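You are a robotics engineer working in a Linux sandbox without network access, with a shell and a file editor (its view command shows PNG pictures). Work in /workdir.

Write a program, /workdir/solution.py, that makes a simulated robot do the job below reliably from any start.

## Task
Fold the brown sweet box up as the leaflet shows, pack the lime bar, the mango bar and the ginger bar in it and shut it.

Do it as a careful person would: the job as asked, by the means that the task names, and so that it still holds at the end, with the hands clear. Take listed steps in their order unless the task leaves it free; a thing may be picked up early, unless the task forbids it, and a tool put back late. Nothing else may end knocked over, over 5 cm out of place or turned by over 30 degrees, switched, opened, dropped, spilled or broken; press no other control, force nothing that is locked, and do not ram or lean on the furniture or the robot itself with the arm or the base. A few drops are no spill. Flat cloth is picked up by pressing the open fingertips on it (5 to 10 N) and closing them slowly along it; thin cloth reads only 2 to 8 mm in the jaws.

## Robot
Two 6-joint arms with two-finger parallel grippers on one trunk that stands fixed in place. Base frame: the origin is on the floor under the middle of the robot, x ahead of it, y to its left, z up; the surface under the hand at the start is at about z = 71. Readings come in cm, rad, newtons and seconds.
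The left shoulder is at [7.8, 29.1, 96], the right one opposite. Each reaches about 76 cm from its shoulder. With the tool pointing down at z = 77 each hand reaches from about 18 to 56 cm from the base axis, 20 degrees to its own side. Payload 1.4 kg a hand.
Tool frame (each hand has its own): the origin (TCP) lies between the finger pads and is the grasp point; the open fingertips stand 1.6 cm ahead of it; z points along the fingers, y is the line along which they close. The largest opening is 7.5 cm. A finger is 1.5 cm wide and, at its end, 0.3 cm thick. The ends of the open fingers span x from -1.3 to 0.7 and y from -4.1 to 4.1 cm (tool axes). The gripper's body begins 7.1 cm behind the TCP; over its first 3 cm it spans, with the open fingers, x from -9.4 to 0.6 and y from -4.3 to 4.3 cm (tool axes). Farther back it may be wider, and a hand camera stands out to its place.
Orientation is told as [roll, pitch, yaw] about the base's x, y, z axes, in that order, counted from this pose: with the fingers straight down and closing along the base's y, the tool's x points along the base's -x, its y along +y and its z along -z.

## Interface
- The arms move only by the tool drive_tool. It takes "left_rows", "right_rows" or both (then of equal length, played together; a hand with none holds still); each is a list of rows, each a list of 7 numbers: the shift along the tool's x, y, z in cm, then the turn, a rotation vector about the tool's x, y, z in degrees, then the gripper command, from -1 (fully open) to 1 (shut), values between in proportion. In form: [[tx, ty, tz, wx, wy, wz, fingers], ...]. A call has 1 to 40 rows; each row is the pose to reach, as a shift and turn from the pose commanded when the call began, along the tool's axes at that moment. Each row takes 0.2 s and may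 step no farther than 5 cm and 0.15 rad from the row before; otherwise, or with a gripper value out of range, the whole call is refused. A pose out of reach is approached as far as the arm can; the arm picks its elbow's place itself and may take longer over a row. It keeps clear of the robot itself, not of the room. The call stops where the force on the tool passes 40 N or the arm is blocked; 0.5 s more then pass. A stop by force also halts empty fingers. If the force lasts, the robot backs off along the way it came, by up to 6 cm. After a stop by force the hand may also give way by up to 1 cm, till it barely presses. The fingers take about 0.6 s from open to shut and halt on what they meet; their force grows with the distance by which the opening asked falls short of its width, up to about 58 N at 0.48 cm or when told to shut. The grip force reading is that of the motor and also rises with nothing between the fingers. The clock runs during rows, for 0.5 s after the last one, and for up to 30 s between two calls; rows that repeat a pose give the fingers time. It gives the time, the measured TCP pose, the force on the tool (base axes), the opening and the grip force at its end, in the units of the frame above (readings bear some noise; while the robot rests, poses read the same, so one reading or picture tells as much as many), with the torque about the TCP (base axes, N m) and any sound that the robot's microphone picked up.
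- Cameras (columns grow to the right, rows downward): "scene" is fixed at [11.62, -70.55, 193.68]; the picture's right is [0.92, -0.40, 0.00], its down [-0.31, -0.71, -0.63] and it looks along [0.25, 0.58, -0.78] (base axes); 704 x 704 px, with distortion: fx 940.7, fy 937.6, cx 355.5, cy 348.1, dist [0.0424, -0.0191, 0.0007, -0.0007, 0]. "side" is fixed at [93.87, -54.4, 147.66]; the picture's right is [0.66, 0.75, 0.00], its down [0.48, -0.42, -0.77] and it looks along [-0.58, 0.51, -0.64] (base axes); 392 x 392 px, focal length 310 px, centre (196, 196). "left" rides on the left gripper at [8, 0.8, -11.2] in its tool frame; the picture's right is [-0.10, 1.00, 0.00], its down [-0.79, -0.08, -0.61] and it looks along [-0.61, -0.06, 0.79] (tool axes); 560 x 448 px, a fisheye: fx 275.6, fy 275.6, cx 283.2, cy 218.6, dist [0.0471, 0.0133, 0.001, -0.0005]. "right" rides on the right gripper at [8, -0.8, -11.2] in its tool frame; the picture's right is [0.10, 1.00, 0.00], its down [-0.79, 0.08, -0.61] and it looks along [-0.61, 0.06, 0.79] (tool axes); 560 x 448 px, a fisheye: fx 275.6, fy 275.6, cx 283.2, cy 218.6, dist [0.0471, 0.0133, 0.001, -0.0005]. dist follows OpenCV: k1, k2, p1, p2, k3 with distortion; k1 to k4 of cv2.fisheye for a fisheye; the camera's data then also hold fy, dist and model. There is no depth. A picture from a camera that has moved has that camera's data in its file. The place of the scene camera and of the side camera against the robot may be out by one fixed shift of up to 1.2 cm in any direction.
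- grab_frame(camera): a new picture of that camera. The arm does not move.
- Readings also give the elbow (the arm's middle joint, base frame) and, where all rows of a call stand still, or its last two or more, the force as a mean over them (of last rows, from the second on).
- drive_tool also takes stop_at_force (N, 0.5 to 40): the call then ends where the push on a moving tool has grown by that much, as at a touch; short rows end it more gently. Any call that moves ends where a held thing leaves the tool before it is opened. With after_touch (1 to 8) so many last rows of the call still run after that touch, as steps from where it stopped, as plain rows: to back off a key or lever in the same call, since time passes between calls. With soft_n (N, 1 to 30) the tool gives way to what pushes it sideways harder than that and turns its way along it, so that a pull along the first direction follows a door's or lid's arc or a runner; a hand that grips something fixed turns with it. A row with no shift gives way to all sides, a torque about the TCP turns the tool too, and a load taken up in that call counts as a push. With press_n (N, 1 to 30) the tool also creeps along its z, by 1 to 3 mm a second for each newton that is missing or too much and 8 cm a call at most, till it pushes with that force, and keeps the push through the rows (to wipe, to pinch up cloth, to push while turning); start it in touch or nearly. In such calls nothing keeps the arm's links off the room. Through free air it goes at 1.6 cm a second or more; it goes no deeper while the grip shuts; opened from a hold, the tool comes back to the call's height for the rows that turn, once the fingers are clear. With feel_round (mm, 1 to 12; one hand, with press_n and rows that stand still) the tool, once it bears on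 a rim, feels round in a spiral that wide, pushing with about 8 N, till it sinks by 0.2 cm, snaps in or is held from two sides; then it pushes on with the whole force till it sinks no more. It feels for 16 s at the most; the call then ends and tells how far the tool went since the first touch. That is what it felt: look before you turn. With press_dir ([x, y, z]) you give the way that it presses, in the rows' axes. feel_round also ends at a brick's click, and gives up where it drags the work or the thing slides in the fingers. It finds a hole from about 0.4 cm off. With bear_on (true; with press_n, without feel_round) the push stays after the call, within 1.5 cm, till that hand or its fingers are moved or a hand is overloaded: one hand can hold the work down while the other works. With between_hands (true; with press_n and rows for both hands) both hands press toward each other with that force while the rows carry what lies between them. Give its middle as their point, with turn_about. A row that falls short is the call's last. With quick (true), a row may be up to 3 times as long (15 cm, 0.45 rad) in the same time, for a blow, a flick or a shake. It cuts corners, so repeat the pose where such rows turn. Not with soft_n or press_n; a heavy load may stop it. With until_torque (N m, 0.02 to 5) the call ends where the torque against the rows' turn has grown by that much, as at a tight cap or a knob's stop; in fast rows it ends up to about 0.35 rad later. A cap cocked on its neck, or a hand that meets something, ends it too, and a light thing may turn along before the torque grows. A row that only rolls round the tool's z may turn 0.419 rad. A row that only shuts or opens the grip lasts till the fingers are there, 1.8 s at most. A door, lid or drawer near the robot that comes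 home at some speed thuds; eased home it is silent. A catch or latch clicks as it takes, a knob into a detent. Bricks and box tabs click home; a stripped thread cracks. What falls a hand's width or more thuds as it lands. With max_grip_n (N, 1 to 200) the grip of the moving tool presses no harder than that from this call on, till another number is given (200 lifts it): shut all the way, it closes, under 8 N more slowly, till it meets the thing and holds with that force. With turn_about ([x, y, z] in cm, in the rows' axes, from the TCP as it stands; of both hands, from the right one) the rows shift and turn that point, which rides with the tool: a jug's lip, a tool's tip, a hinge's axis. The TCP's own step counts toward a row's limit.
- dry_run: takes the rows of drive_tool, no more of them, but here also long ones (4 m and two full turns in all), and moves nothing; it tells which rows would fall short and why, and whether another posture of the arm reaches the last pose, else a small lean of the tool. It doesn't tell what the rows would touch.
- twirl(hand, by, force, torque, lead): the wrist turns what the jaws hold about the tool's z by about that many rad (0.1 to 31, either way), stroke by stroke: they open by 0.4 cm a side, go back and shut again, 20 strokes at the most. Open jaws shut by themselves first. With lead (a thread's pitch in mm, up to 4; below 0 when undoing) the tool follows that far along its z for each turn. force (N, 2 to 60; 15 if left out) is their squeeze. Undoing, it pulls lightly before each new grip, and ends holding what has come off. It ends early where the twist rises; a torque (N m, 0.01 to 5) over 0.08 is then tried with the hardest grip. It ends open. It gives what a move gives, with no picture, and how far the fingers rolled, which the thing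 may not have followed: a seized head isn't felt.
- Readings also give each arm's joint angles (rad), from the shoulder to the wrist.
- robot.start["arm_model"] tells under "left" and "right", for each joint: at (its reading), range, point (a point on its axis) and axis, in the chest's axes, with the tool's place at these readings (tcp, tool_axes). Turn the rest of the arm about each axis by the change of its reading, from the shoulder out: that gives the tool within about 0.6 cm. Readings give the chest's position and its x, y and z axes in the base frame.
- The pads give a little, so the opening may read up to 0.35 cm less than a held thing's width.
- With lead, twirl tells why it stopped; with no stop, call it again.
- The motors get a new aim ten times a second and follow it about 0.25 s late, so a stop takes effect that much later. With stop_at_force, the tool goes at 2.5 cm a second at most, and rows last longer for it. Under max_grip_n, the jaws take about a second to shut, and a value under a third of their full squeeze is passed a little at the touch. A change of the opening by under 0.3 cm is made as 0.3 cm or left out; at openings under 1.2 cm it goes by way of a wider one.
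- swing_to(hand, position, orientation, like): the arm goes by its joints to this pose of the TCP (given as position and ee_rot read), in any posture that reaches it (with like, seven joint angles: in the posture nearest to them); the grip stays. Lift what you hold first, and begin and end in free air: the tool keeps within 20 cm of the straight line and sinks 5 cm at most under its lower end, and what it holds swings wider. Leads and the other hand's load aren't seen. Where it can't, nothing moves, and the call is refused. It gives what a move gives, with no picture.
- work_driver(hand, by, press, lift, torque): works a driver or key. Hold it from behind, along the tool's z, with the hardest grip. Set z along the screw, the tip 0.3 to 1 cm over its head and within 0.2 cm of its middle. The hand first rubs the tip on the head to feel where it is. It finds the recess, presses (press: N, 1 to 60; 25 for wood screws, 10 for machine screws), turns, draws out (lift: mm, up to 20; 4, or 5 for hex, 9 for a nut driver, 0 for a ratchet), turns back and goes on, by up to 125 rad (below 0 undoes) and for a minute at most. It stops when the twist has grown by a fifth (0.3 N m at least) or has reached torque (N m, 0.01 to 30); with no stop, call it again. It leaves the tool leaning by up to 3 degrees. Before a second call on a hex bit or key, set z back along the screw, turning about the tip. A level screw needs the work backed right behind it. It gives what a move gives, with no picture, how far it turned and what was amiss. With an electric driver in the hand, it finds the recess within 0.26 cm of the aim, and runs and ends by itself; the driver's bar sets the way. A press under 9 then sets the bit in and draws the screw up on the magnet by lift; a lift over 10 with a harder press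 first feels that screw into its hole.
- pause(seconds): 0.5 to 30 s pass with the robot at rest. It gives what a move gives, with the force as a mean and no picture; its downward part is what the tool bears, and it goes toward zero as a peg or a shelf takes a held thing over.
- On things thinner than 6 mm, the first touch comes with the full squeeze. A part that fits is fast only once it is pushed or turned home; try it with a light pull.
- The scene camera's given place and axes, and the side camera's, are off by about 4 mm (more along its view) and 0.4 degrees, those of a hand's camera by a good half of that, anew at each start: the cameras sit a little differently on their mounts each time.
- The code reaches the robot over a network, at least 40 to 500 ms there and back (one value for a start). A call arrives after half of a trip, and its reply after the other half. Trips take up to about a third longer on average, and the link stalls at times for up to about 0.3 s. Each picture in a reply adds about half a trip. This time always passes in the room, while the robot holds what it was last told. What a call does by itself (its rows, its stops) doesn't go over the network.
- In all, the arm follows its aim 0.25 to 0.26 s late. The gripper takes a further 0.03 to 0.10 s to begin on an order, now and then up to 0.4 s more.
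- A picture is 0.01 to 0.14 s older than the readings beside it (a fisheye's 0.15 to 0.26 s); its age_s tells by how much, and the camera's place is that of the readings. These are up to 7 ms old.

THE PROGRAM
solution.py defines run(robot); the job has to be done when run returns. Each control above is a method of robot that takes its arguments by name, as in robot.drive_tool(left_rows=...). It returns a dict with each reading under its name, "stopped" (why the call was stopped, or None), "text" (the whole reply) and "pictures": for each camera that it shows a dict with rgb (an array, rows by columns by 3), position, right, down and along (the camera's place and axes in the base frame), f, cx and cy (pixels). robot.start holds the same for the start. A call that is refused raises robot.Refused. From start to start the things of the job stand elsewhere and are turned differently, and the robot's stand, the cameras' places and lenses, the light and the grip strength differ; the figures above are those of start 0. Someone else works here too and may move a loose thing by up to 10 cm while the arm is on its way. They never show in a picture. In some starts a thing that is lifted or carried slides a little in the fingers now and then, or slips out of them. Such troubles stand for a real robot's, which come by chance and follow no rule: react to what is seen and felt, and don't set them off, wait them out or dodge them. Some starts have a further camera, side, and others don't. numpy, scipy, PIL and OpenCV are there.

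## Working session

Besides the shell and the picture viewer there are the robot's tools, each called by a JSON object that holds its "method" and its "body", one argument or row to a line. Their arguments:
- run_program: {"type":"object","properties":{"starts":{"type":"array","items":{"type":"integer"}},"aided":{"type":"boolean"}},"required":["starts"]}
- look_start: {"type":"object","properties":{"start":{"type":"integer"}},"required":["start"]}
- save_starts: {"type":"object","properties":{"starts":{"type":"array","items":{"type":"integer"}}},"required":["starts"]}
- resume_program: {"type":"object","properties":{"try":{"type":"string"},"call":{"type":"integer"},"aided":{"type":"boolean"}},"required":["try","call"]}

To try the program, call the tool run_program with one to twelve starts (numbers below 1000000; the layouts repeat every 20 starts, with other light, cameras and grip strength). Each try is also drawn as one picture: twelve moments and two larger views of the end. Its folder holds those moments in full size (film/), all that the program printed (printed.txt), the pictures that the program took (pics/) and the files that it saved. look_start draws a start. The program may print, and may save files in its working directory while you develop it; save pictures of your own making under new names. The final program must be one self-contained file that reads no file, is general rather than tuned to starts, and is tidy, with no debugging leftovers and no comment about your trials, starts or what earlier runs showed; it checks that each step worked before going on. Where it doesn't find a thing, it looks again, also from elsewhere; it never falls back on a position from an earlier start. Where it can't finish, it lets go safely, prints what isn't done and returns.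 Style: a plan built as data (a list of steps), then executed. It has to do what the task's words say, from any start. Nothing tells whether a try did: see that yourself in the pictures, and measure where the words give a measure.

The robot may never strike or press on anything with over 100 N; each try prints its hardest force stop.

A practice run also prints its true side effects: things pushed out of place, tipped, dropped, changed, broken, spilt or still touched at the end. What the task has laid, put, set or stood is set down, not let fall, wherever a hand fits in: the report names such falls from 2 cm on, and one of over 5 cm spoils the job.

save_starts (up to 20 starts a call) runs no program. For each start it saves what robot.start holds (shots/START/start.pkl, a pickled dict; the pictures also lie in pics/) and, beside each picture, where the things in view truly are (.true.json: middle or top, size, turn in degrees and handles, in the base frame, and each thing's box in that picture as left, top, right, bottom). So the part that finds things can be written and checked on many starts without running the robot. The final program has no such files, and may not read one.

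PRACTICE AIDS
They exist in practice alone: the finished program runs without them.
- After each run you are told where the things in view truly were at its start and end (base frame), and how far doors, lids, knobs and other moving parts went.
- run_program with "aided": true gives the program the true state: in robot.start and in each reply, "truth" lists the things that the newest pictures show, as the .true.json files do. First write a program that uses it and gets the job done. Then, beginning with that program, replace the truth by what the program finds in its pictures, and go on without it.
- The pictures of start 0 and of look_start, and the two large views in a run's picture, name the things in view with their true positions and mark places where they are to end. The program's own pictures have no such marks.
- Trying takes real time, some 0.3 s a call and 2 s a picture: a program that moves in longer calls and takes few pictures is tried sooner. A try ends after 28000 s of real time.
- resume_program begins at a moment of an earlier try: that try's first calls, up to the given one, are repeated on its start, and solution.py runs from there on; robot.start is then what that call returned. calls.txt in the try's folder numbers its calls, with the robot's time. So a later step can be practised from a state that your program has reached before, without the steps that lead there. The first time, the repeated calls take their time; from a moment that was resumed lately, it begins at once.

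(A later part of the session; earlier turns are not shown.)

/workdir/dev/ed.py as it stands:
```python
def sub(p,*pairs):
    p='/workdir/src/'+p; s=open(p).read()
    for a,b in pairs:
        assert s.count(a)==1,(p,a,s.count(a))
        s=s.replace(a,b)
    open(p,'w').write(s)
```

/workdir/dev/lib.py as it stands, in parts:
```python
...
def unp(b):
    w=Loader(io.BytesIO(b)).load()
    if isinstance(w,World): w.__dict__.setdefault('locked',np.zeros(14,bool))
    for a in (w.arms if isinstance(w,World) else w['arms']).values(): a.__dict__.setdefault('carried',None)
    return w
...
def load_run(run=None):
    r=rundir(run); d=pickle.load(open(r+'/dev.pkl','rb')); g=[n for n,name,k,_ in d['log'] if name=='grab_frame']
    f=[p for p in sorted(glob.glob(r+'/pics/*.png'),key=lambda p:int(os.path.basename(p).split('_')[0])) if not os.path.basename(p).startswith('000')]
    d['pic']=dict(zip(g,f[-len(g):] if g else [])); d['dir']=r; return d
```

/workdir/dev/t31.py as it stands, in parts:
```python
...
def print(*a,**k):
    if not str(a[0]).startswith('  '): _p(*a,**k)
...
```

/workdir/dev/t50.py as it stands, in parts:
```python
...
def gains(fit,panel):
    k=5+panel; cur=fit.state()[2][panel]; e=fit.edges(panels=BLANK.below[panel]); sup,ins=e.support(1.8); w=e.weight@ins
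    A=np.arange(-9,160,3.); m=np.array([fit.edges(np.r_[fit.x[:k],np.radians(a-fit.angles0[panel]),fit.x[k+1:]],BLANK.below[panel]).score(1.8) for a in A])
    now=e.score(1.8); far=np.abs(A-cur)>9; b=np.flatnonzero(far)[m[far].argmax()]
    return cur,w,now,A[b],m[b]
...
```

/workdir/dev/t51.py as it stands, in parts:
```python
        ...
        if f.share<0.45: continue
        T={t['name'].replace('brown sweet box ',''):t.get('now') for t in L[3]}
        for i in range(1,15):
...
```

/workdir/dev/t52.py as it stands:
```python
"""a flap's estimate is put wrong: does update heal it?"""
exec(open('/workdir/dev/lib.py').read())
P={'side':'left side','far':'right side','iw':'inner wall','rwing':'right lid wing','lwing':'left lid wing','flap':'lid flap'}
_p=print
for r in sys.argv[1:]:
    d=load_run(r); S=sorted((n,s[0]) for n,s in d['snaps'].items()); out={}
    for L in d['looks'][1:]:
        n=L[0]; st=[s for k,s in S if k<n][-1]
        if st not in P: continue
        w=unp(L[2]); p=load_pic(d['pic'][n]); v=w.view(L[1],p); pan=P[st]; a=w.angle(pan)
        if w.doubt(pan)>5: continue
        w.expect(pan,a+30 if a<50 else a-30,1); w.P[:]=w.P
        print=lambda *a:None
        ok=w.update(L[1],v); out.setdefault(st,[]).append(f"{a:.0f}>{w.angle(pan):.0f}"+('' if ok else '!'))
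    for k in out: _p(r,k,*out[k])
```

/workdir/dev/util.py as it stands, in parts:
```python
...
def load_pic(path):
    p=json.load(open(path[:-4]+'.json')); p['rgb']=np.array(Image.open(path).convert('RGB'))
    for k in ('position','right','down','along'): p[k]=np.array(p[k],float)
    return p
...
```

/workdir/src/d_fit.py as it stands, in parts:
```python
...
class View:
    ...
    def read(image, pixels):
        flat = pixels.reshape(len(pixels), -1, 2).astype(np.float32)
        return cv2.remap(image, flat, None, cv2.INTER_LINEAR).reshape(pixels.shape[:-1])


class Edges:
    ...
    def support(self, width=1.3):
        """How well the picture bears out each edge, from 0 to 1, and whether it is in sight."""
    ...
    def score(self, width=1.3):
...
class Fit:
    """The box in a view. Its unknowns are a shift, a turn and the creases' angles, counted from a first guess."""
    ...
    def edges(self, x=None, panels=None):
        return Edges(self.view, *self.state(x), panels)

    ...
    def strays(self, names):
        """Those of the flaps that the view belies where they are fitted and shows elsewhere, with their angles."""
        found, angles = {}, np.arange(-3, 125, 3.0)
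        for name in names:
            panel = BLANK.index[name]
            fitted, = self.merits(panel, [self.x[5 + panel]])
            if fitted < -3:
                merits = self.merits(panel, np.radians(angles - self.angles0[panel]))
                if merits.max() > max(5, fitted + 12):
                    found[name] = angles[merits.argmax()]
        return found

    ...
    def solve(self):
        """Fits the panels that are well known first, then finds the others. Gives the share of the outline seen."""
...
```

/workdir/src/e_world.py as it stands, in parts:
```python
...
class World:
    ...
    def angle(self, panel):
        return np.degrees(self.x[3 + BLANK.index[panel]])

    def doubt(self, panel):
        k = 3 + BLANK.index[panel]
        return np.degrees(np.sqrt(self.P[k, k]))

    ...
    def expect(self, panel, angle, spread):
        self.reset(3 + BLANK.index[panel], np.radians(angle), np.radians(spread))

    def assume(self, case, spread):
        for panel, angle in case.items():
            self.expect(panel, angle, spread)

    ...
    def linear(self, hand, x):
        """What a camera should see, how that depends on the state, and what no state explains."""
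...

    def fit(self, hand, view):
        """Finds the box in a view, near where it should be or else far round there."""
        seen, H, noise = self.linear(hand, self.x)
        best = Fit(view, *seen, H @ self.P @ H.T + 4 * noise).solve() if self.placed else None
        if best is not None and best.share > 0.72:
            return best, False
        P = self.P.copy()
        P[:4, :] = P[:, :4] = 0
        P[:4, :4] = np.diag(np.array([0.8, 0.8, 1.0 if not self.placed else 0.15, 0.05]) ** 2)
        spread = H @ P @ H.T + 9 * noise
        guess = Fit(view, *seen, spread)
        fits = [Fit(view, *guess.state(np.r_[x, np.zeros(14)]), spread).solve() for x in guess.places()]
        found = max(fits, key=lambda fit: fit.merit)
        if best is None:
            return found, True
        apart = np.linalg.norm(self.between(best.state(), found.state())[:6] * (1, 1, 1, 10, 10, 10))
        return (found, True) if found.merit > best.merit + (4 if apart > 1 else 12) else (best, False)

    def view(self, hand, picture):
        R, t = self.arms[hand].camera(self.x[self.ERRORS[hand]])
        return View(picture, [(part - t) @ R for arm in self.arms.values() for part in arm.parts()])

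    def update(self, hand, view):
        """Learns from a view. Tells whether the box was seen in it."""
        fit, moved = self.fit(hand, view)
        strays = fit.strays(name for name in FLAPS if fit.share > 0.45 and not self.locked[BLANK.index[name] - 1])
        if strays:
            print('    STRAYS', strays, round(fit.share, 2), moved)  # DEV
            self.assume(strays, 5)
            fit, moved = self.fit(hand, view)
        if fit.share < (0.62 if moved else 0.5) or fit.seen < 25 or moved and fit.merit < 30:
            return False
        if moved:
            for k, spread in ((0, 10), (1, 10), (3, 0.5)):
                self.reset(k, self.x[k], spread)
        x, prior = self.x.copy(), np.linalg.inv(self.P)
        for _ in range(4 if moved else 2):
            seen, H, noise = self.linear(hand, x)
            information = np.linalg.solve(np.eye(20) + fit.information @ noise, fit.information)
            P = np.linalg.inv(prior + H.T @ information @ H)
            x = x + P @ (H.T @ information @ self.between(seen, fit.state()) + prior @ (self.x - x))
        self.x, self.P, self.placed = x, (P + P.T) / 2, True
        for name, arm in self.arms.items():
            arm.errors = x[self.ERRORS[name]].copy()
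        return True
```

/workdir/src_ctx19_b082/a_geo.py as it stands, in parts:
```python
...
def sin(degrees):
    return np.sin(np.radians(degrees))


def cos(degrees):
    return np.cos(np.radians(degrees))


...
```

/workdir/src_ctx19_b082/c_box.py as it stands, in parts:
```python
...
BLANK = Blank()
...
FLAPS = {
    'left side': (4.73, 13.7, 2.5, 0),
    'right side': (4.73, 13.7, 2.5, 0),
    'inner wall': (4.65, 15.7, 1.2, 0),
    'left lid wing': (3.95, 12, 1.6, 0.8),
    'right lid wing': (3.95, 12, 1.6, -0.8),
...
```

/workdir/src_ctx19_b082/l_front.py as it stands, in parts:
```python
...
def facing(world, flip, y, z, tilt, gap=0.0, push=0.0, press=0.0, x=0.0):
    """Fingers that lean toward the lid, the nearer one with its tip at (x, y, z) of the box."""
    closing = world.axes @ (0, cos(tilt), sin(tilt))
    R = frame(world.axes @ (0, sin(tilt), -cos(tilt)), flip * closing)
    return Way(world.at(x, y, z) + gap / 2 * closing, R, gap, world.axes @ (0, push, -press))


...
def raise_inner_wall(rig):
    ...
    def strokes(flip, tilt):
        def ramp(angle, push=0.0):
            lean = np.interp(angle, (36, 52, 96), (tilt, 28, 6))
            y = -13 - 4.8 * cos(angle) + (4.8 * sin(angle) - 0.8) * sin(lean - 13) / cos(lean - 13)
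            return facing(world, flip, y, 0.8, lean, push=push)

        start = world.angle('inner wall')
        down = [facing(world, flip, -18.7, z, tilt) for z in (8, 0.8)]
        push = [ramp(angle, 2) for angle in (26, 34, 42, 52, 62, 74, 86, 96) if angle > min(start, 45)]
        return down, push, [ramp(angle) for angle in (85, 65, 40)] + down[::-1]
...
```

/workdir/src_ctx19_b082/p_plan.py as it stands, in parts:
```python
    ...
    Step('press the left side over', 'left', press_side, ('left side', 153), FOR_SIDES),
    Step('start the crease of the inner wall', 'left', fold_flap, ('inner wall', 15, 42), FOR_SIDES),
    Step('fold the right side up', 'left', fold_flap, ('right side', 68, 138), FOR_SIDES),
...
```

```bash
cd /workdir; cat > dev/t53.py <<'EOF'
exec(open('/workdir/dev/t50.py').read().split("if __name__")[0])
P={'side':'left side','far':'right side','iw':'inner wall','rwing':'right lid wing','lwing':'left lid wing','flap':'lid flap'}
for r in sys.argv[1:]:
    d=load_run(r); S=sorted((n,s[0]) for n,s in d['snaps'].items())
    for L in d['looks'][1:]:
        n=L[0]; st=[s for k,s in S if k<n][-1]
        if st not in P: continue
        w=unp(L[2]); p=load_pic(d['pic'][n]); v=w.view(L[1],p); pan=P[st]; a=w.angle(pan)
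        if w.doubt(pan)>5 or a<5: continue
        seen,H,noise=w.linear(L[1],w.x); f0=Fit(v,*seen,H@w.P@H.T+4*noise).solve()
        w.expect(pan,a+30 if a<50 else a-30,1)
        seen,H,noise=w.linear(L[1],w.x); f=Fit(v,*seen,H@w.P@H.T+4*noise).solve(); f2,m=w.fit(L[1],v)
        print(r,n,st,f"{a:.0f} share {f0.share:.2f}->{f.share:.2f} {f2.share:.2f} {m}",np.round(gains(f,BLANK.index[pan]),1),'right',np.round(gains(f0,BLANK.index[pan]),1))
EOF
python3 dev/t53.py 081_start{23,31}
```

```text
081_start23 32 side 20 share 0.91->0.56 0.88 True [ 50.2  35.  -29.4  15.    2.1] right [20.1  4.7  2.   9.  -0.9]
081_start23 52 side 33 share 0.91->0.58 0.58 False [ 63.7 108.4 -35.2  30.    1.3] right [30.7  2.   0.6 21.  -1.5]
081_start23 74 side 37 share 0.92->0.58 0.58 False [ 67.6 109.4 -35.5  33.    0. ] right [36.5  0.   0.  27.  -1.5]
081_start23 93 side 41 share 0.89->0.59 0.59 False [ 71.2 112.4 -38.3  42.    0.5] right [41.5  3.  -0.5 30.  -3. ]
081_start23 158 iw 9 share 0.83->0.66 0.66 False [ 38.5  30.  -18.5   9.    9.7] right [ 9.1 24.  10.1  0.   1.8]
081_start23 223 far 18 share 0.86->0.63 0.63 False [ 48.1  36.7 -28.7  21.   13.9] right [20.3 24.5 15.  -3.   6.7]
081_start23 246 far 29 share 0.86->0.62 0.62 False [ 58.1  82.7 -27.4  36.   13.6] right [34.1 24.  14.8 84.  -3.8]
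081_start23 266 far 51 share 0.88->0.51 0.77 True [ 20.9  65.7 -20.   60.   33.8] right [47.4 46.  27.8 57.  37.4]
081_start23 274 far 47 share 0.89->0.57 0.57 False [ 77.  130.1  -2.5  57.   38.8] right [47.  48.  29.  57.  38.6]
081_start23 277 far 47 share 0.84->0.63 0.63 False [ 76.5 121.  -30.8  51.   14.3] right [48.5 28.9 15.8 93.  -4.8]
081_start23 677 rwing 14 share 0.86->0.75 0.75 False [ 43.5  18.  -14.6  15.    1.4] right [14.   4.   2.2  0.  -0. ]
081_start23 701 rwing 28 share 0.88->0.71 0.71 False [ 58.4  45.8 -19.1  30.    1.2] right [27.7  4.   1.3 15.   0.1]
081_start23 724 rwing 45 share 0.88->0.70 0.70 False [ 74.2  64.4 -19.2  42.    4.2] right [44.4 11.8  7.6 33.   1.1]
081_start23 765 lwing 16 share 0.77->0.67 0.67 False [ 45.7  18.  -13.9   9.    0.6] right [15.6  0.   0.   6.  -1.1]
081_start23 784 lwing 22 share 0.76->0.66 0.66 False [ 52.4  20.  -14.9  21.    0.4] right [22.5  2.   0.1 12.  -0.2]
081_start23 807 lwing 31 share 0.79->0.64 0.64 False [ 61.   44.6 -19.1  24.    0.6] right [30.6  1.   0.6 21.   0.3]
081_start23 822 lwing 50 share 0.85->0.68 0.68 False [ 79.6  65.8 -21.4  45.    1.3] right [49.2  2.   1.3 39.  -0. ]
081_start23 859 flap 11 share 0.73->0.54 0.54 False [ 41.   37.  -24.2  12.    5.6] right [12.   9.   5.7  3.   0.3]
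081_start23 880 flap 29 share 0.74->0.54 0.54 False [ 58.8  64.4 -28.8  30.    6.8] right [29.7 12.   6.8 18.  -1.1]
081_start23 898 flap 32 share 0.72->0.54 0.54 False [ 61.8  64.2 -28.5  30.    6.7] right [31.9 14.   6.1 21.  -0.8]
081_start23 918 flap 41 share 0.75->0.58 0.58 False [ 70.6  90.7 -28.7  39.    4.5] right [40.4  9.   4.  30.  -0.1]
081_start31 32 side 10 share 0.88->0.52 0.74 True [ 39.8  40.6 -31.   12.    7. ] right [10.9 20.1 10.2  0.   2.4]
081_start31 52 side 23 share 0.91->0.54 0.84 True [ 52.8  43.5 -29.2  24.    9.9] right [23.9 19.5 11.7 12.   4.7]
081_start31 93 side 49 share 0.95->0.64 0.64 False [ 79.9 121.9 -38.2  48.   20.8] right [48.2 37.4 23.8 90.  -3.4]
081_start31 103 side 48 share 0.95->0.65 0.65 False [ 78.6 109.5 -36.3  48.   20.2] right [48.2 34.7 22.2 93.  -0.4]
081_start31 106 side 48 share 0.92->0.58 0.58 False [ 78.7 125.5 -40.9  48.   11.7] right [48.9 29.7 17.2 39.  -7.5]
081_start31 173 iw 9 share 0.80->0.64 0.64 False [ 39.   32.  -18.1   6.    9.1] right [ 9.1 25.   9.4  0.   3.5]
081_start31 212 far 8 share 0.88->0.47 0.73 True [ 37.7  39.7 -30.6  12.   15.8] right [ 8.6 30.2 18.1 -3.  10.6]
081_start31 233 far 25 share 0.88->0.50 0.66 True [ 55.   43.1 -32.8  27.   17. ] right [27.2 28.  17.7 18.  -4.4]
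081_start31 261 far 41 share 0.91->0.60 0.60 False [ 71.1 125.3 -34.6  42.   19.2] right [42.7 33.8 20.3 33.  -7.6]
081_start31 657 rwing 10 share 0.70->0.70 0.70 False [40.3  0.   0.  -9.   0. ] right [10.2  0.   0.  -9.   0. ]
081_start31 665 rwing 10 share 0.75->0.75 0.75 False [40.2  0.   0.  -9.   0. ] right [10.2  0.   0.  -9.   0. ]
081_start31 668 rwing 10 share 0.86->0.72 0.72 False [ 40.1  21.6 -15.8   3.    1.3] right [10.9  6.   2.8 -9.   2.5]
081_start31 688 rwing 22 share 0.86->0.73 0.73 False [ 51.8  21.9 -15.8  12.    0.8] right [23.   6.   2.8 12.   0.9]
081_start31 731 rwing 49 share 0.87->0.69 0.69 False [ 78.5  65.5 -19.4  48.    5.8] right [48.3 12.5  6.9 39.   1.8]
081_start31 778 lwing 8 share 0.72->0.62 0.62 False [ 38.   18.  -13.4   6.    1.8] right [ 7.9  3.   1.9 -3.   0.3]
081_start31 801 lwing 22 share 0.74->0.64 0.64 False [ 51.6  20.6 -15.3  21.    0.4] right [21.7  0.   0.  12.  -0.4]
081_start31 822 lwing 32 share 0.75->0.62 0.62 False [ 62.3  44.9 -19.4  24.    0.6] right [31.6  1.   0.5 21.   0.3]
081_start31 837 lwing 50 share 0.82->0.67 0.67 False [ 79.4  65.  -21.9  45.    1.2] right [49.5  1.9  1.  39.   0.5]
081_start31 874 flap 11 share 0.69->0.48 0.48 False [ 40.8  37.  -23.8  12.    5.7] right [11.2  9.   5.8  0.  -0.3]
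081_start31 895 flap 29 share 0.69->0.47 0.47 False [ 58.1  64.3 -28.   30.    6.6] right [29.3 11.   7.  18.  -0.8]
081_start31 914 flap 49 share 0.70->0.53 0.53 False [ 79.6  90.9 -26.   48.    4.3] right [48.9  7.   4.1 39.   0.9]
```

```bash
cd /workdir/dev; cat > /tmp/e1.py <<'EOF'
from ed import sub
sub('d_fit.py',
("""        \"\"\"Those of the flaps that the view belies where they are fitted and shows elsewhere, with their angles.\"\"\"
""","""        \"\"\"Those of the panels that the view belies where they are fitted, each with the angle that suits it best.\"\"\"
"""),
("""            fitted, = self.merits(panel, [self.x[5 + panel]])
            if fitted < -3:
                merits = self.merits(panel, np.radians(angles - self.angles0[panel]))
                if merits.max() > max(5, fitted + 12):
""","""            edges = self.edges(panels=BLANK.below[panel])
            if edges.score(1.8) < min(-12, -0.2 * edges.weight @ edges.support()[1]):
                merits = self.merits(panel, np.radians(angles - self.angles0[panel]))
                if merits.max() > -1:
"""))
sub('e_world.py',
("""        fit, moved = self.fit(hand, view)
        strays = fit.strays(name for name in FLAPS if fit.share > 0.45 and not self.locked[BLANK.index[name] - 1])
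        if strays:
            print('    STRAYS', strays, round(fit.share, 2), moved)  # DEV
            self.assume(strays, 5)
            fit, moved = self.fit(hand, view)
""","""        if self.placed:
            self.mend(hand, view)
        fit, moved = self.fit(hand, view)
"""),
("""    def fit(self, hand, view):
        \"\"\"Finds the box in a view, near where it should be or else far round there.\"\"\"
        seen, H, noise = self.linear(hand, self.x)
        best = Fit(view, *seen, H @ self.P @ H.T + 4 * noise).solve() if self.placed else None
        if best is not None and best.share > 0.72:
            return best, False
""","""    def fit_near(self, hand, view):
        seen, H, noise = self.linear(hand, self.x)
        return Fit(view, *seen, H @ self.P @ H.T + 4 * noise).solve()

    def fit(self, hand, view):
        \"\"\"Finds the box in a view, near where it should be or else far round there.\"\"\"
        best = self.fit_near(hand, view) if self.placed else None
        if best is not None and best.share > 0.72:
            return best, False
        seen, H, noise = self.linear(hand, self.x)
"""),
("""    def view(self, hand, picture):
""","""    def mend(self, hand, view):
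        \"\"\"Takes a flap to stand at another angle where that explains a view better than a shift of the box does.\"\"\"
        near = self.fit_near(hand, view)
        strays = near.strays(name for name in FLAPS if near.share > 0.45 and not self.locked[BLANK.index[name] - 1])
        if strays:
            share, known = self.fit(hand, view)[0].share, (self.x.copy(), self.P.copy())
            self.assume(strays, 7)
            print('    STRAYS', strays, round(near.share, 2), round(share, 2), round(self.fit_near(hand, view).share, 2))  # DEV
            if self.fit_near(hand, view).share < share:
                self.x, self.P = known

    def view(self, hand, picture):
"""))
EOF
PYTHONPATH=. python3 /tmp/e1.py; cd ..; cat > dev/t54.py <<'EOF'
"""false alarms of mend on logged looks"""
exec(open('/workdir/dev/lib.py').read())
for r in sys.argv[1:]:
    d=load_run(r); S=sorted((n,s[0]) for n,s in d['snaps'].items())
    for L in d['looks'][1:]:
        if L[0] not in d['pic']: continue
        n=L[0]; w=unp(L[2]); p=load_pic(d['pic'][n]); v=w.view(L[1],p)
        if not w.placed: continue
        x=w.x.copy(); w.mend(L[1],v); T={t['name'].replace('brown sweet box ',''):t.get('now') for t in L[3]}
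        for i in np.flatnonzero(x!=w.x): print(r,n,[s for k,s in S if k<n][-1],BLANK.names[i-3],np.degrees([x[i],w.x[i]]).round(),'true',T.get(BLANK.names[i-3]),flush=True)
EOF
export OMP_NUM_THREADS=1 OPENBLAS_NUM_THREADS=1; (timeout 500 python3 dev/t52.py 081_start{20,23} > /tmp/a1.txt 2>&1 &  timeout 500 python3 dev/t52.py 081_start{28,31} > /tmp/a2.txt 2>&1; wait); cat /tmp/a1.txt /tmp/a2.txt;  (timeout 500 python3 dev/t54.py 081_start{20,23,24,25,26,39} 083_start40 > /tmp/a1.txt 2>&1 &  timeout 500 python3 dev/t54.py 081_start{28,29,31,33,36} 083_start{42,48} > /tmp/a2.txt 2>&1; wait); cat /tmp/a1.txt /tmp/a2.txt
```

```text
081_start20 side -0>28 -0>29 -0>29 16>14 28>25 34>33 35>34 49>49
081_start20 iw -0>0 9>9
081_start20 far -0>-1 9>10 26>28 26>28 28>28 31>34 51>49
081_start20 rwing -1>29 -1>29 -1>-4 8>0 25>24 31>33 50>48
081_start20 lwing 0>30 0>30 0>0 16>9 26>21 28>58 28>58 28>18 31>15 31>61 30>60 30>18 50>45
081_start20 flap -0>1 11>12 29>30 41>40
081_start23 side -0>30! 20>13 33>27 37>33 41>42
081_start23 iw -0>1 9>10
081_start23 far -1>28 5>6 18>21 29>34 51>47 47>77 47>48
081_start23 rwing -1>-12 14>15 28>30 45>44
081_start23 lwing -0>1 16>9 22>21 31>24 50>45
081_start23 flap -0>-0 11>13 29>30 32>32 41>38
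081_start28 side -0>4 15>10 24>26 25>26 26>24 37>34 45>48
081_start28 iw -0>2 10>10
081_start28 far -1>-1 20>20 49>48
081_start28 rwing -1>29 -1>29 -1>-7 7>6 25>21 50>20
081_start28 lwing 0>30 0>30 0>1 16>9 24>12 31>15 49>45
081_start28 flap -0>3 12>12 29>59! 35>36 50>20
081_start31 side -0>29 -0>29 10>11 23>24 49>48 48>48 48>49
081_start31 iw -0>1 9>9
081_start31 far -1>29! 8>9 25>27 41>43
081_start31 rwing -1>-6 10>40 10>40 10>3 22>12 49>48
081_start31 lwing 0>30 0>30 0>-3 8>6 22>21 32>24 50>45
081_start31 flap -0>1 11>12 29>30 49>46
    STRAYS {'inner wall': np.float64(84.0)} 0.63 0.63 0.71
081_start20 582 roll inner wall [83. 84.] true 65.6
    STRAYS {'inner wall': np.float64(75.0)} 0.69 0.69 0.7
081_start23 561 roll inner wall [83. 75.] true 69.5
    STRAYS {'left side': np.float64(36.0)} 0.61 0.9 0.94
081_start25 135 side left side [31. 36.] true 34.8
```

```bash
cd /workdir/dev; cat > /tmp/e1.py <<'EOF'
from ed import sub
sub('l_front.py',
("""            y = -13 - 4.8 * cos(angle) + (4.8 * sin(angle) - 0.8) * sin(lean - 13) / cos(lean - 13)
            return facing(world, flip, y, 0.8, lean, push=push)

        start = world.angle('inner wall')
        down = [facing(world, flip, -18.7, z, tilt) for z in (8, 0.8)]
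""","""            z = np.interp(angle, (26, 42), (low, 0.8))
            y = -13 - 4.8 * cos(angle) + (4.8 * sin(angle) - z) * sin(lean - 13) / cos(lean - 13)
            return facing(world, flip, y, z, lean, push=push)

        start = world.angle('inner wall')
        low = np.interp(start, (11, 22), (0.25, 0.75))
        down = [facing(world, flip, -18.7, z, tilt) for z in (8, low)]
"""))
sub('p_plan.py',("('inner wall', 15, 42)","('inner wall', 17.5, 42)"))
EOF
PYTHONPATH=. python3 /tmp/e1.py; cd ..; for s in 20 23 31 36; do sed -n '/=== up/,/=== lift/p' runs/081_start$s/out.txt | head -24 | cut -c1-190; done | head -70
```

```text
(no output)
```

```bash
cd /workdir && python3 dev/t31.py | tail -15
```

```text
stand the right side upright True 55s box [42.3 10.5] -10
roll the front wall into its slots True 101s box [42.3 10.5] -10
fold the right wing in True 135s box [40.  10.5] -10
fold the left wing in True 132s box [42.  11.5] -13
fold the flap of the lid in True 111s box [42.  11.5] -13
crease the back wall True 46s box [42.  11.5] -13
fold the back wall up True 28s box [42.  11.5] -13
20
pack the lime bar True 35s box [42.  11.5] -13
20
pack the mango bar True 24s box [42.  11.5] -13
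20
pack the ginger bar True 25s box [42.  11.5] -13
shut the box True 89s box [42.  11.5] -13
544 1475.1999999999964
```

```bash
cd /workdir && cat dev/final.py
```

```text
#!/usr/bin/env python3
"""Builds the final solution.py from src, without the DEV lines."""
import glob,os,py_compile,re
os.chdir('/workdir')
s=''.join(open(f).read() for f in sorted(glob.glob('src/*.py')))
s=''.join(l for l in s.splitlines(True) if not l.rstrip().endswith('# DEV'))
assert not re.search(r'\b(peek|where|tell|truth_of)\(rig|DEV|truth',s)
open('solution.py','w').write(s); py_compile.compile('solution.py',doraise=True); print(len(s.splitlines()),'lines')
```

```bash
cd /workdir && python3 dev/final.py && cp -r src src_ctx20_b084 && cp solution.py final_084.py && grep -n "DEV\|watchdog" solution.py | head
```

```text
2245 lines
```

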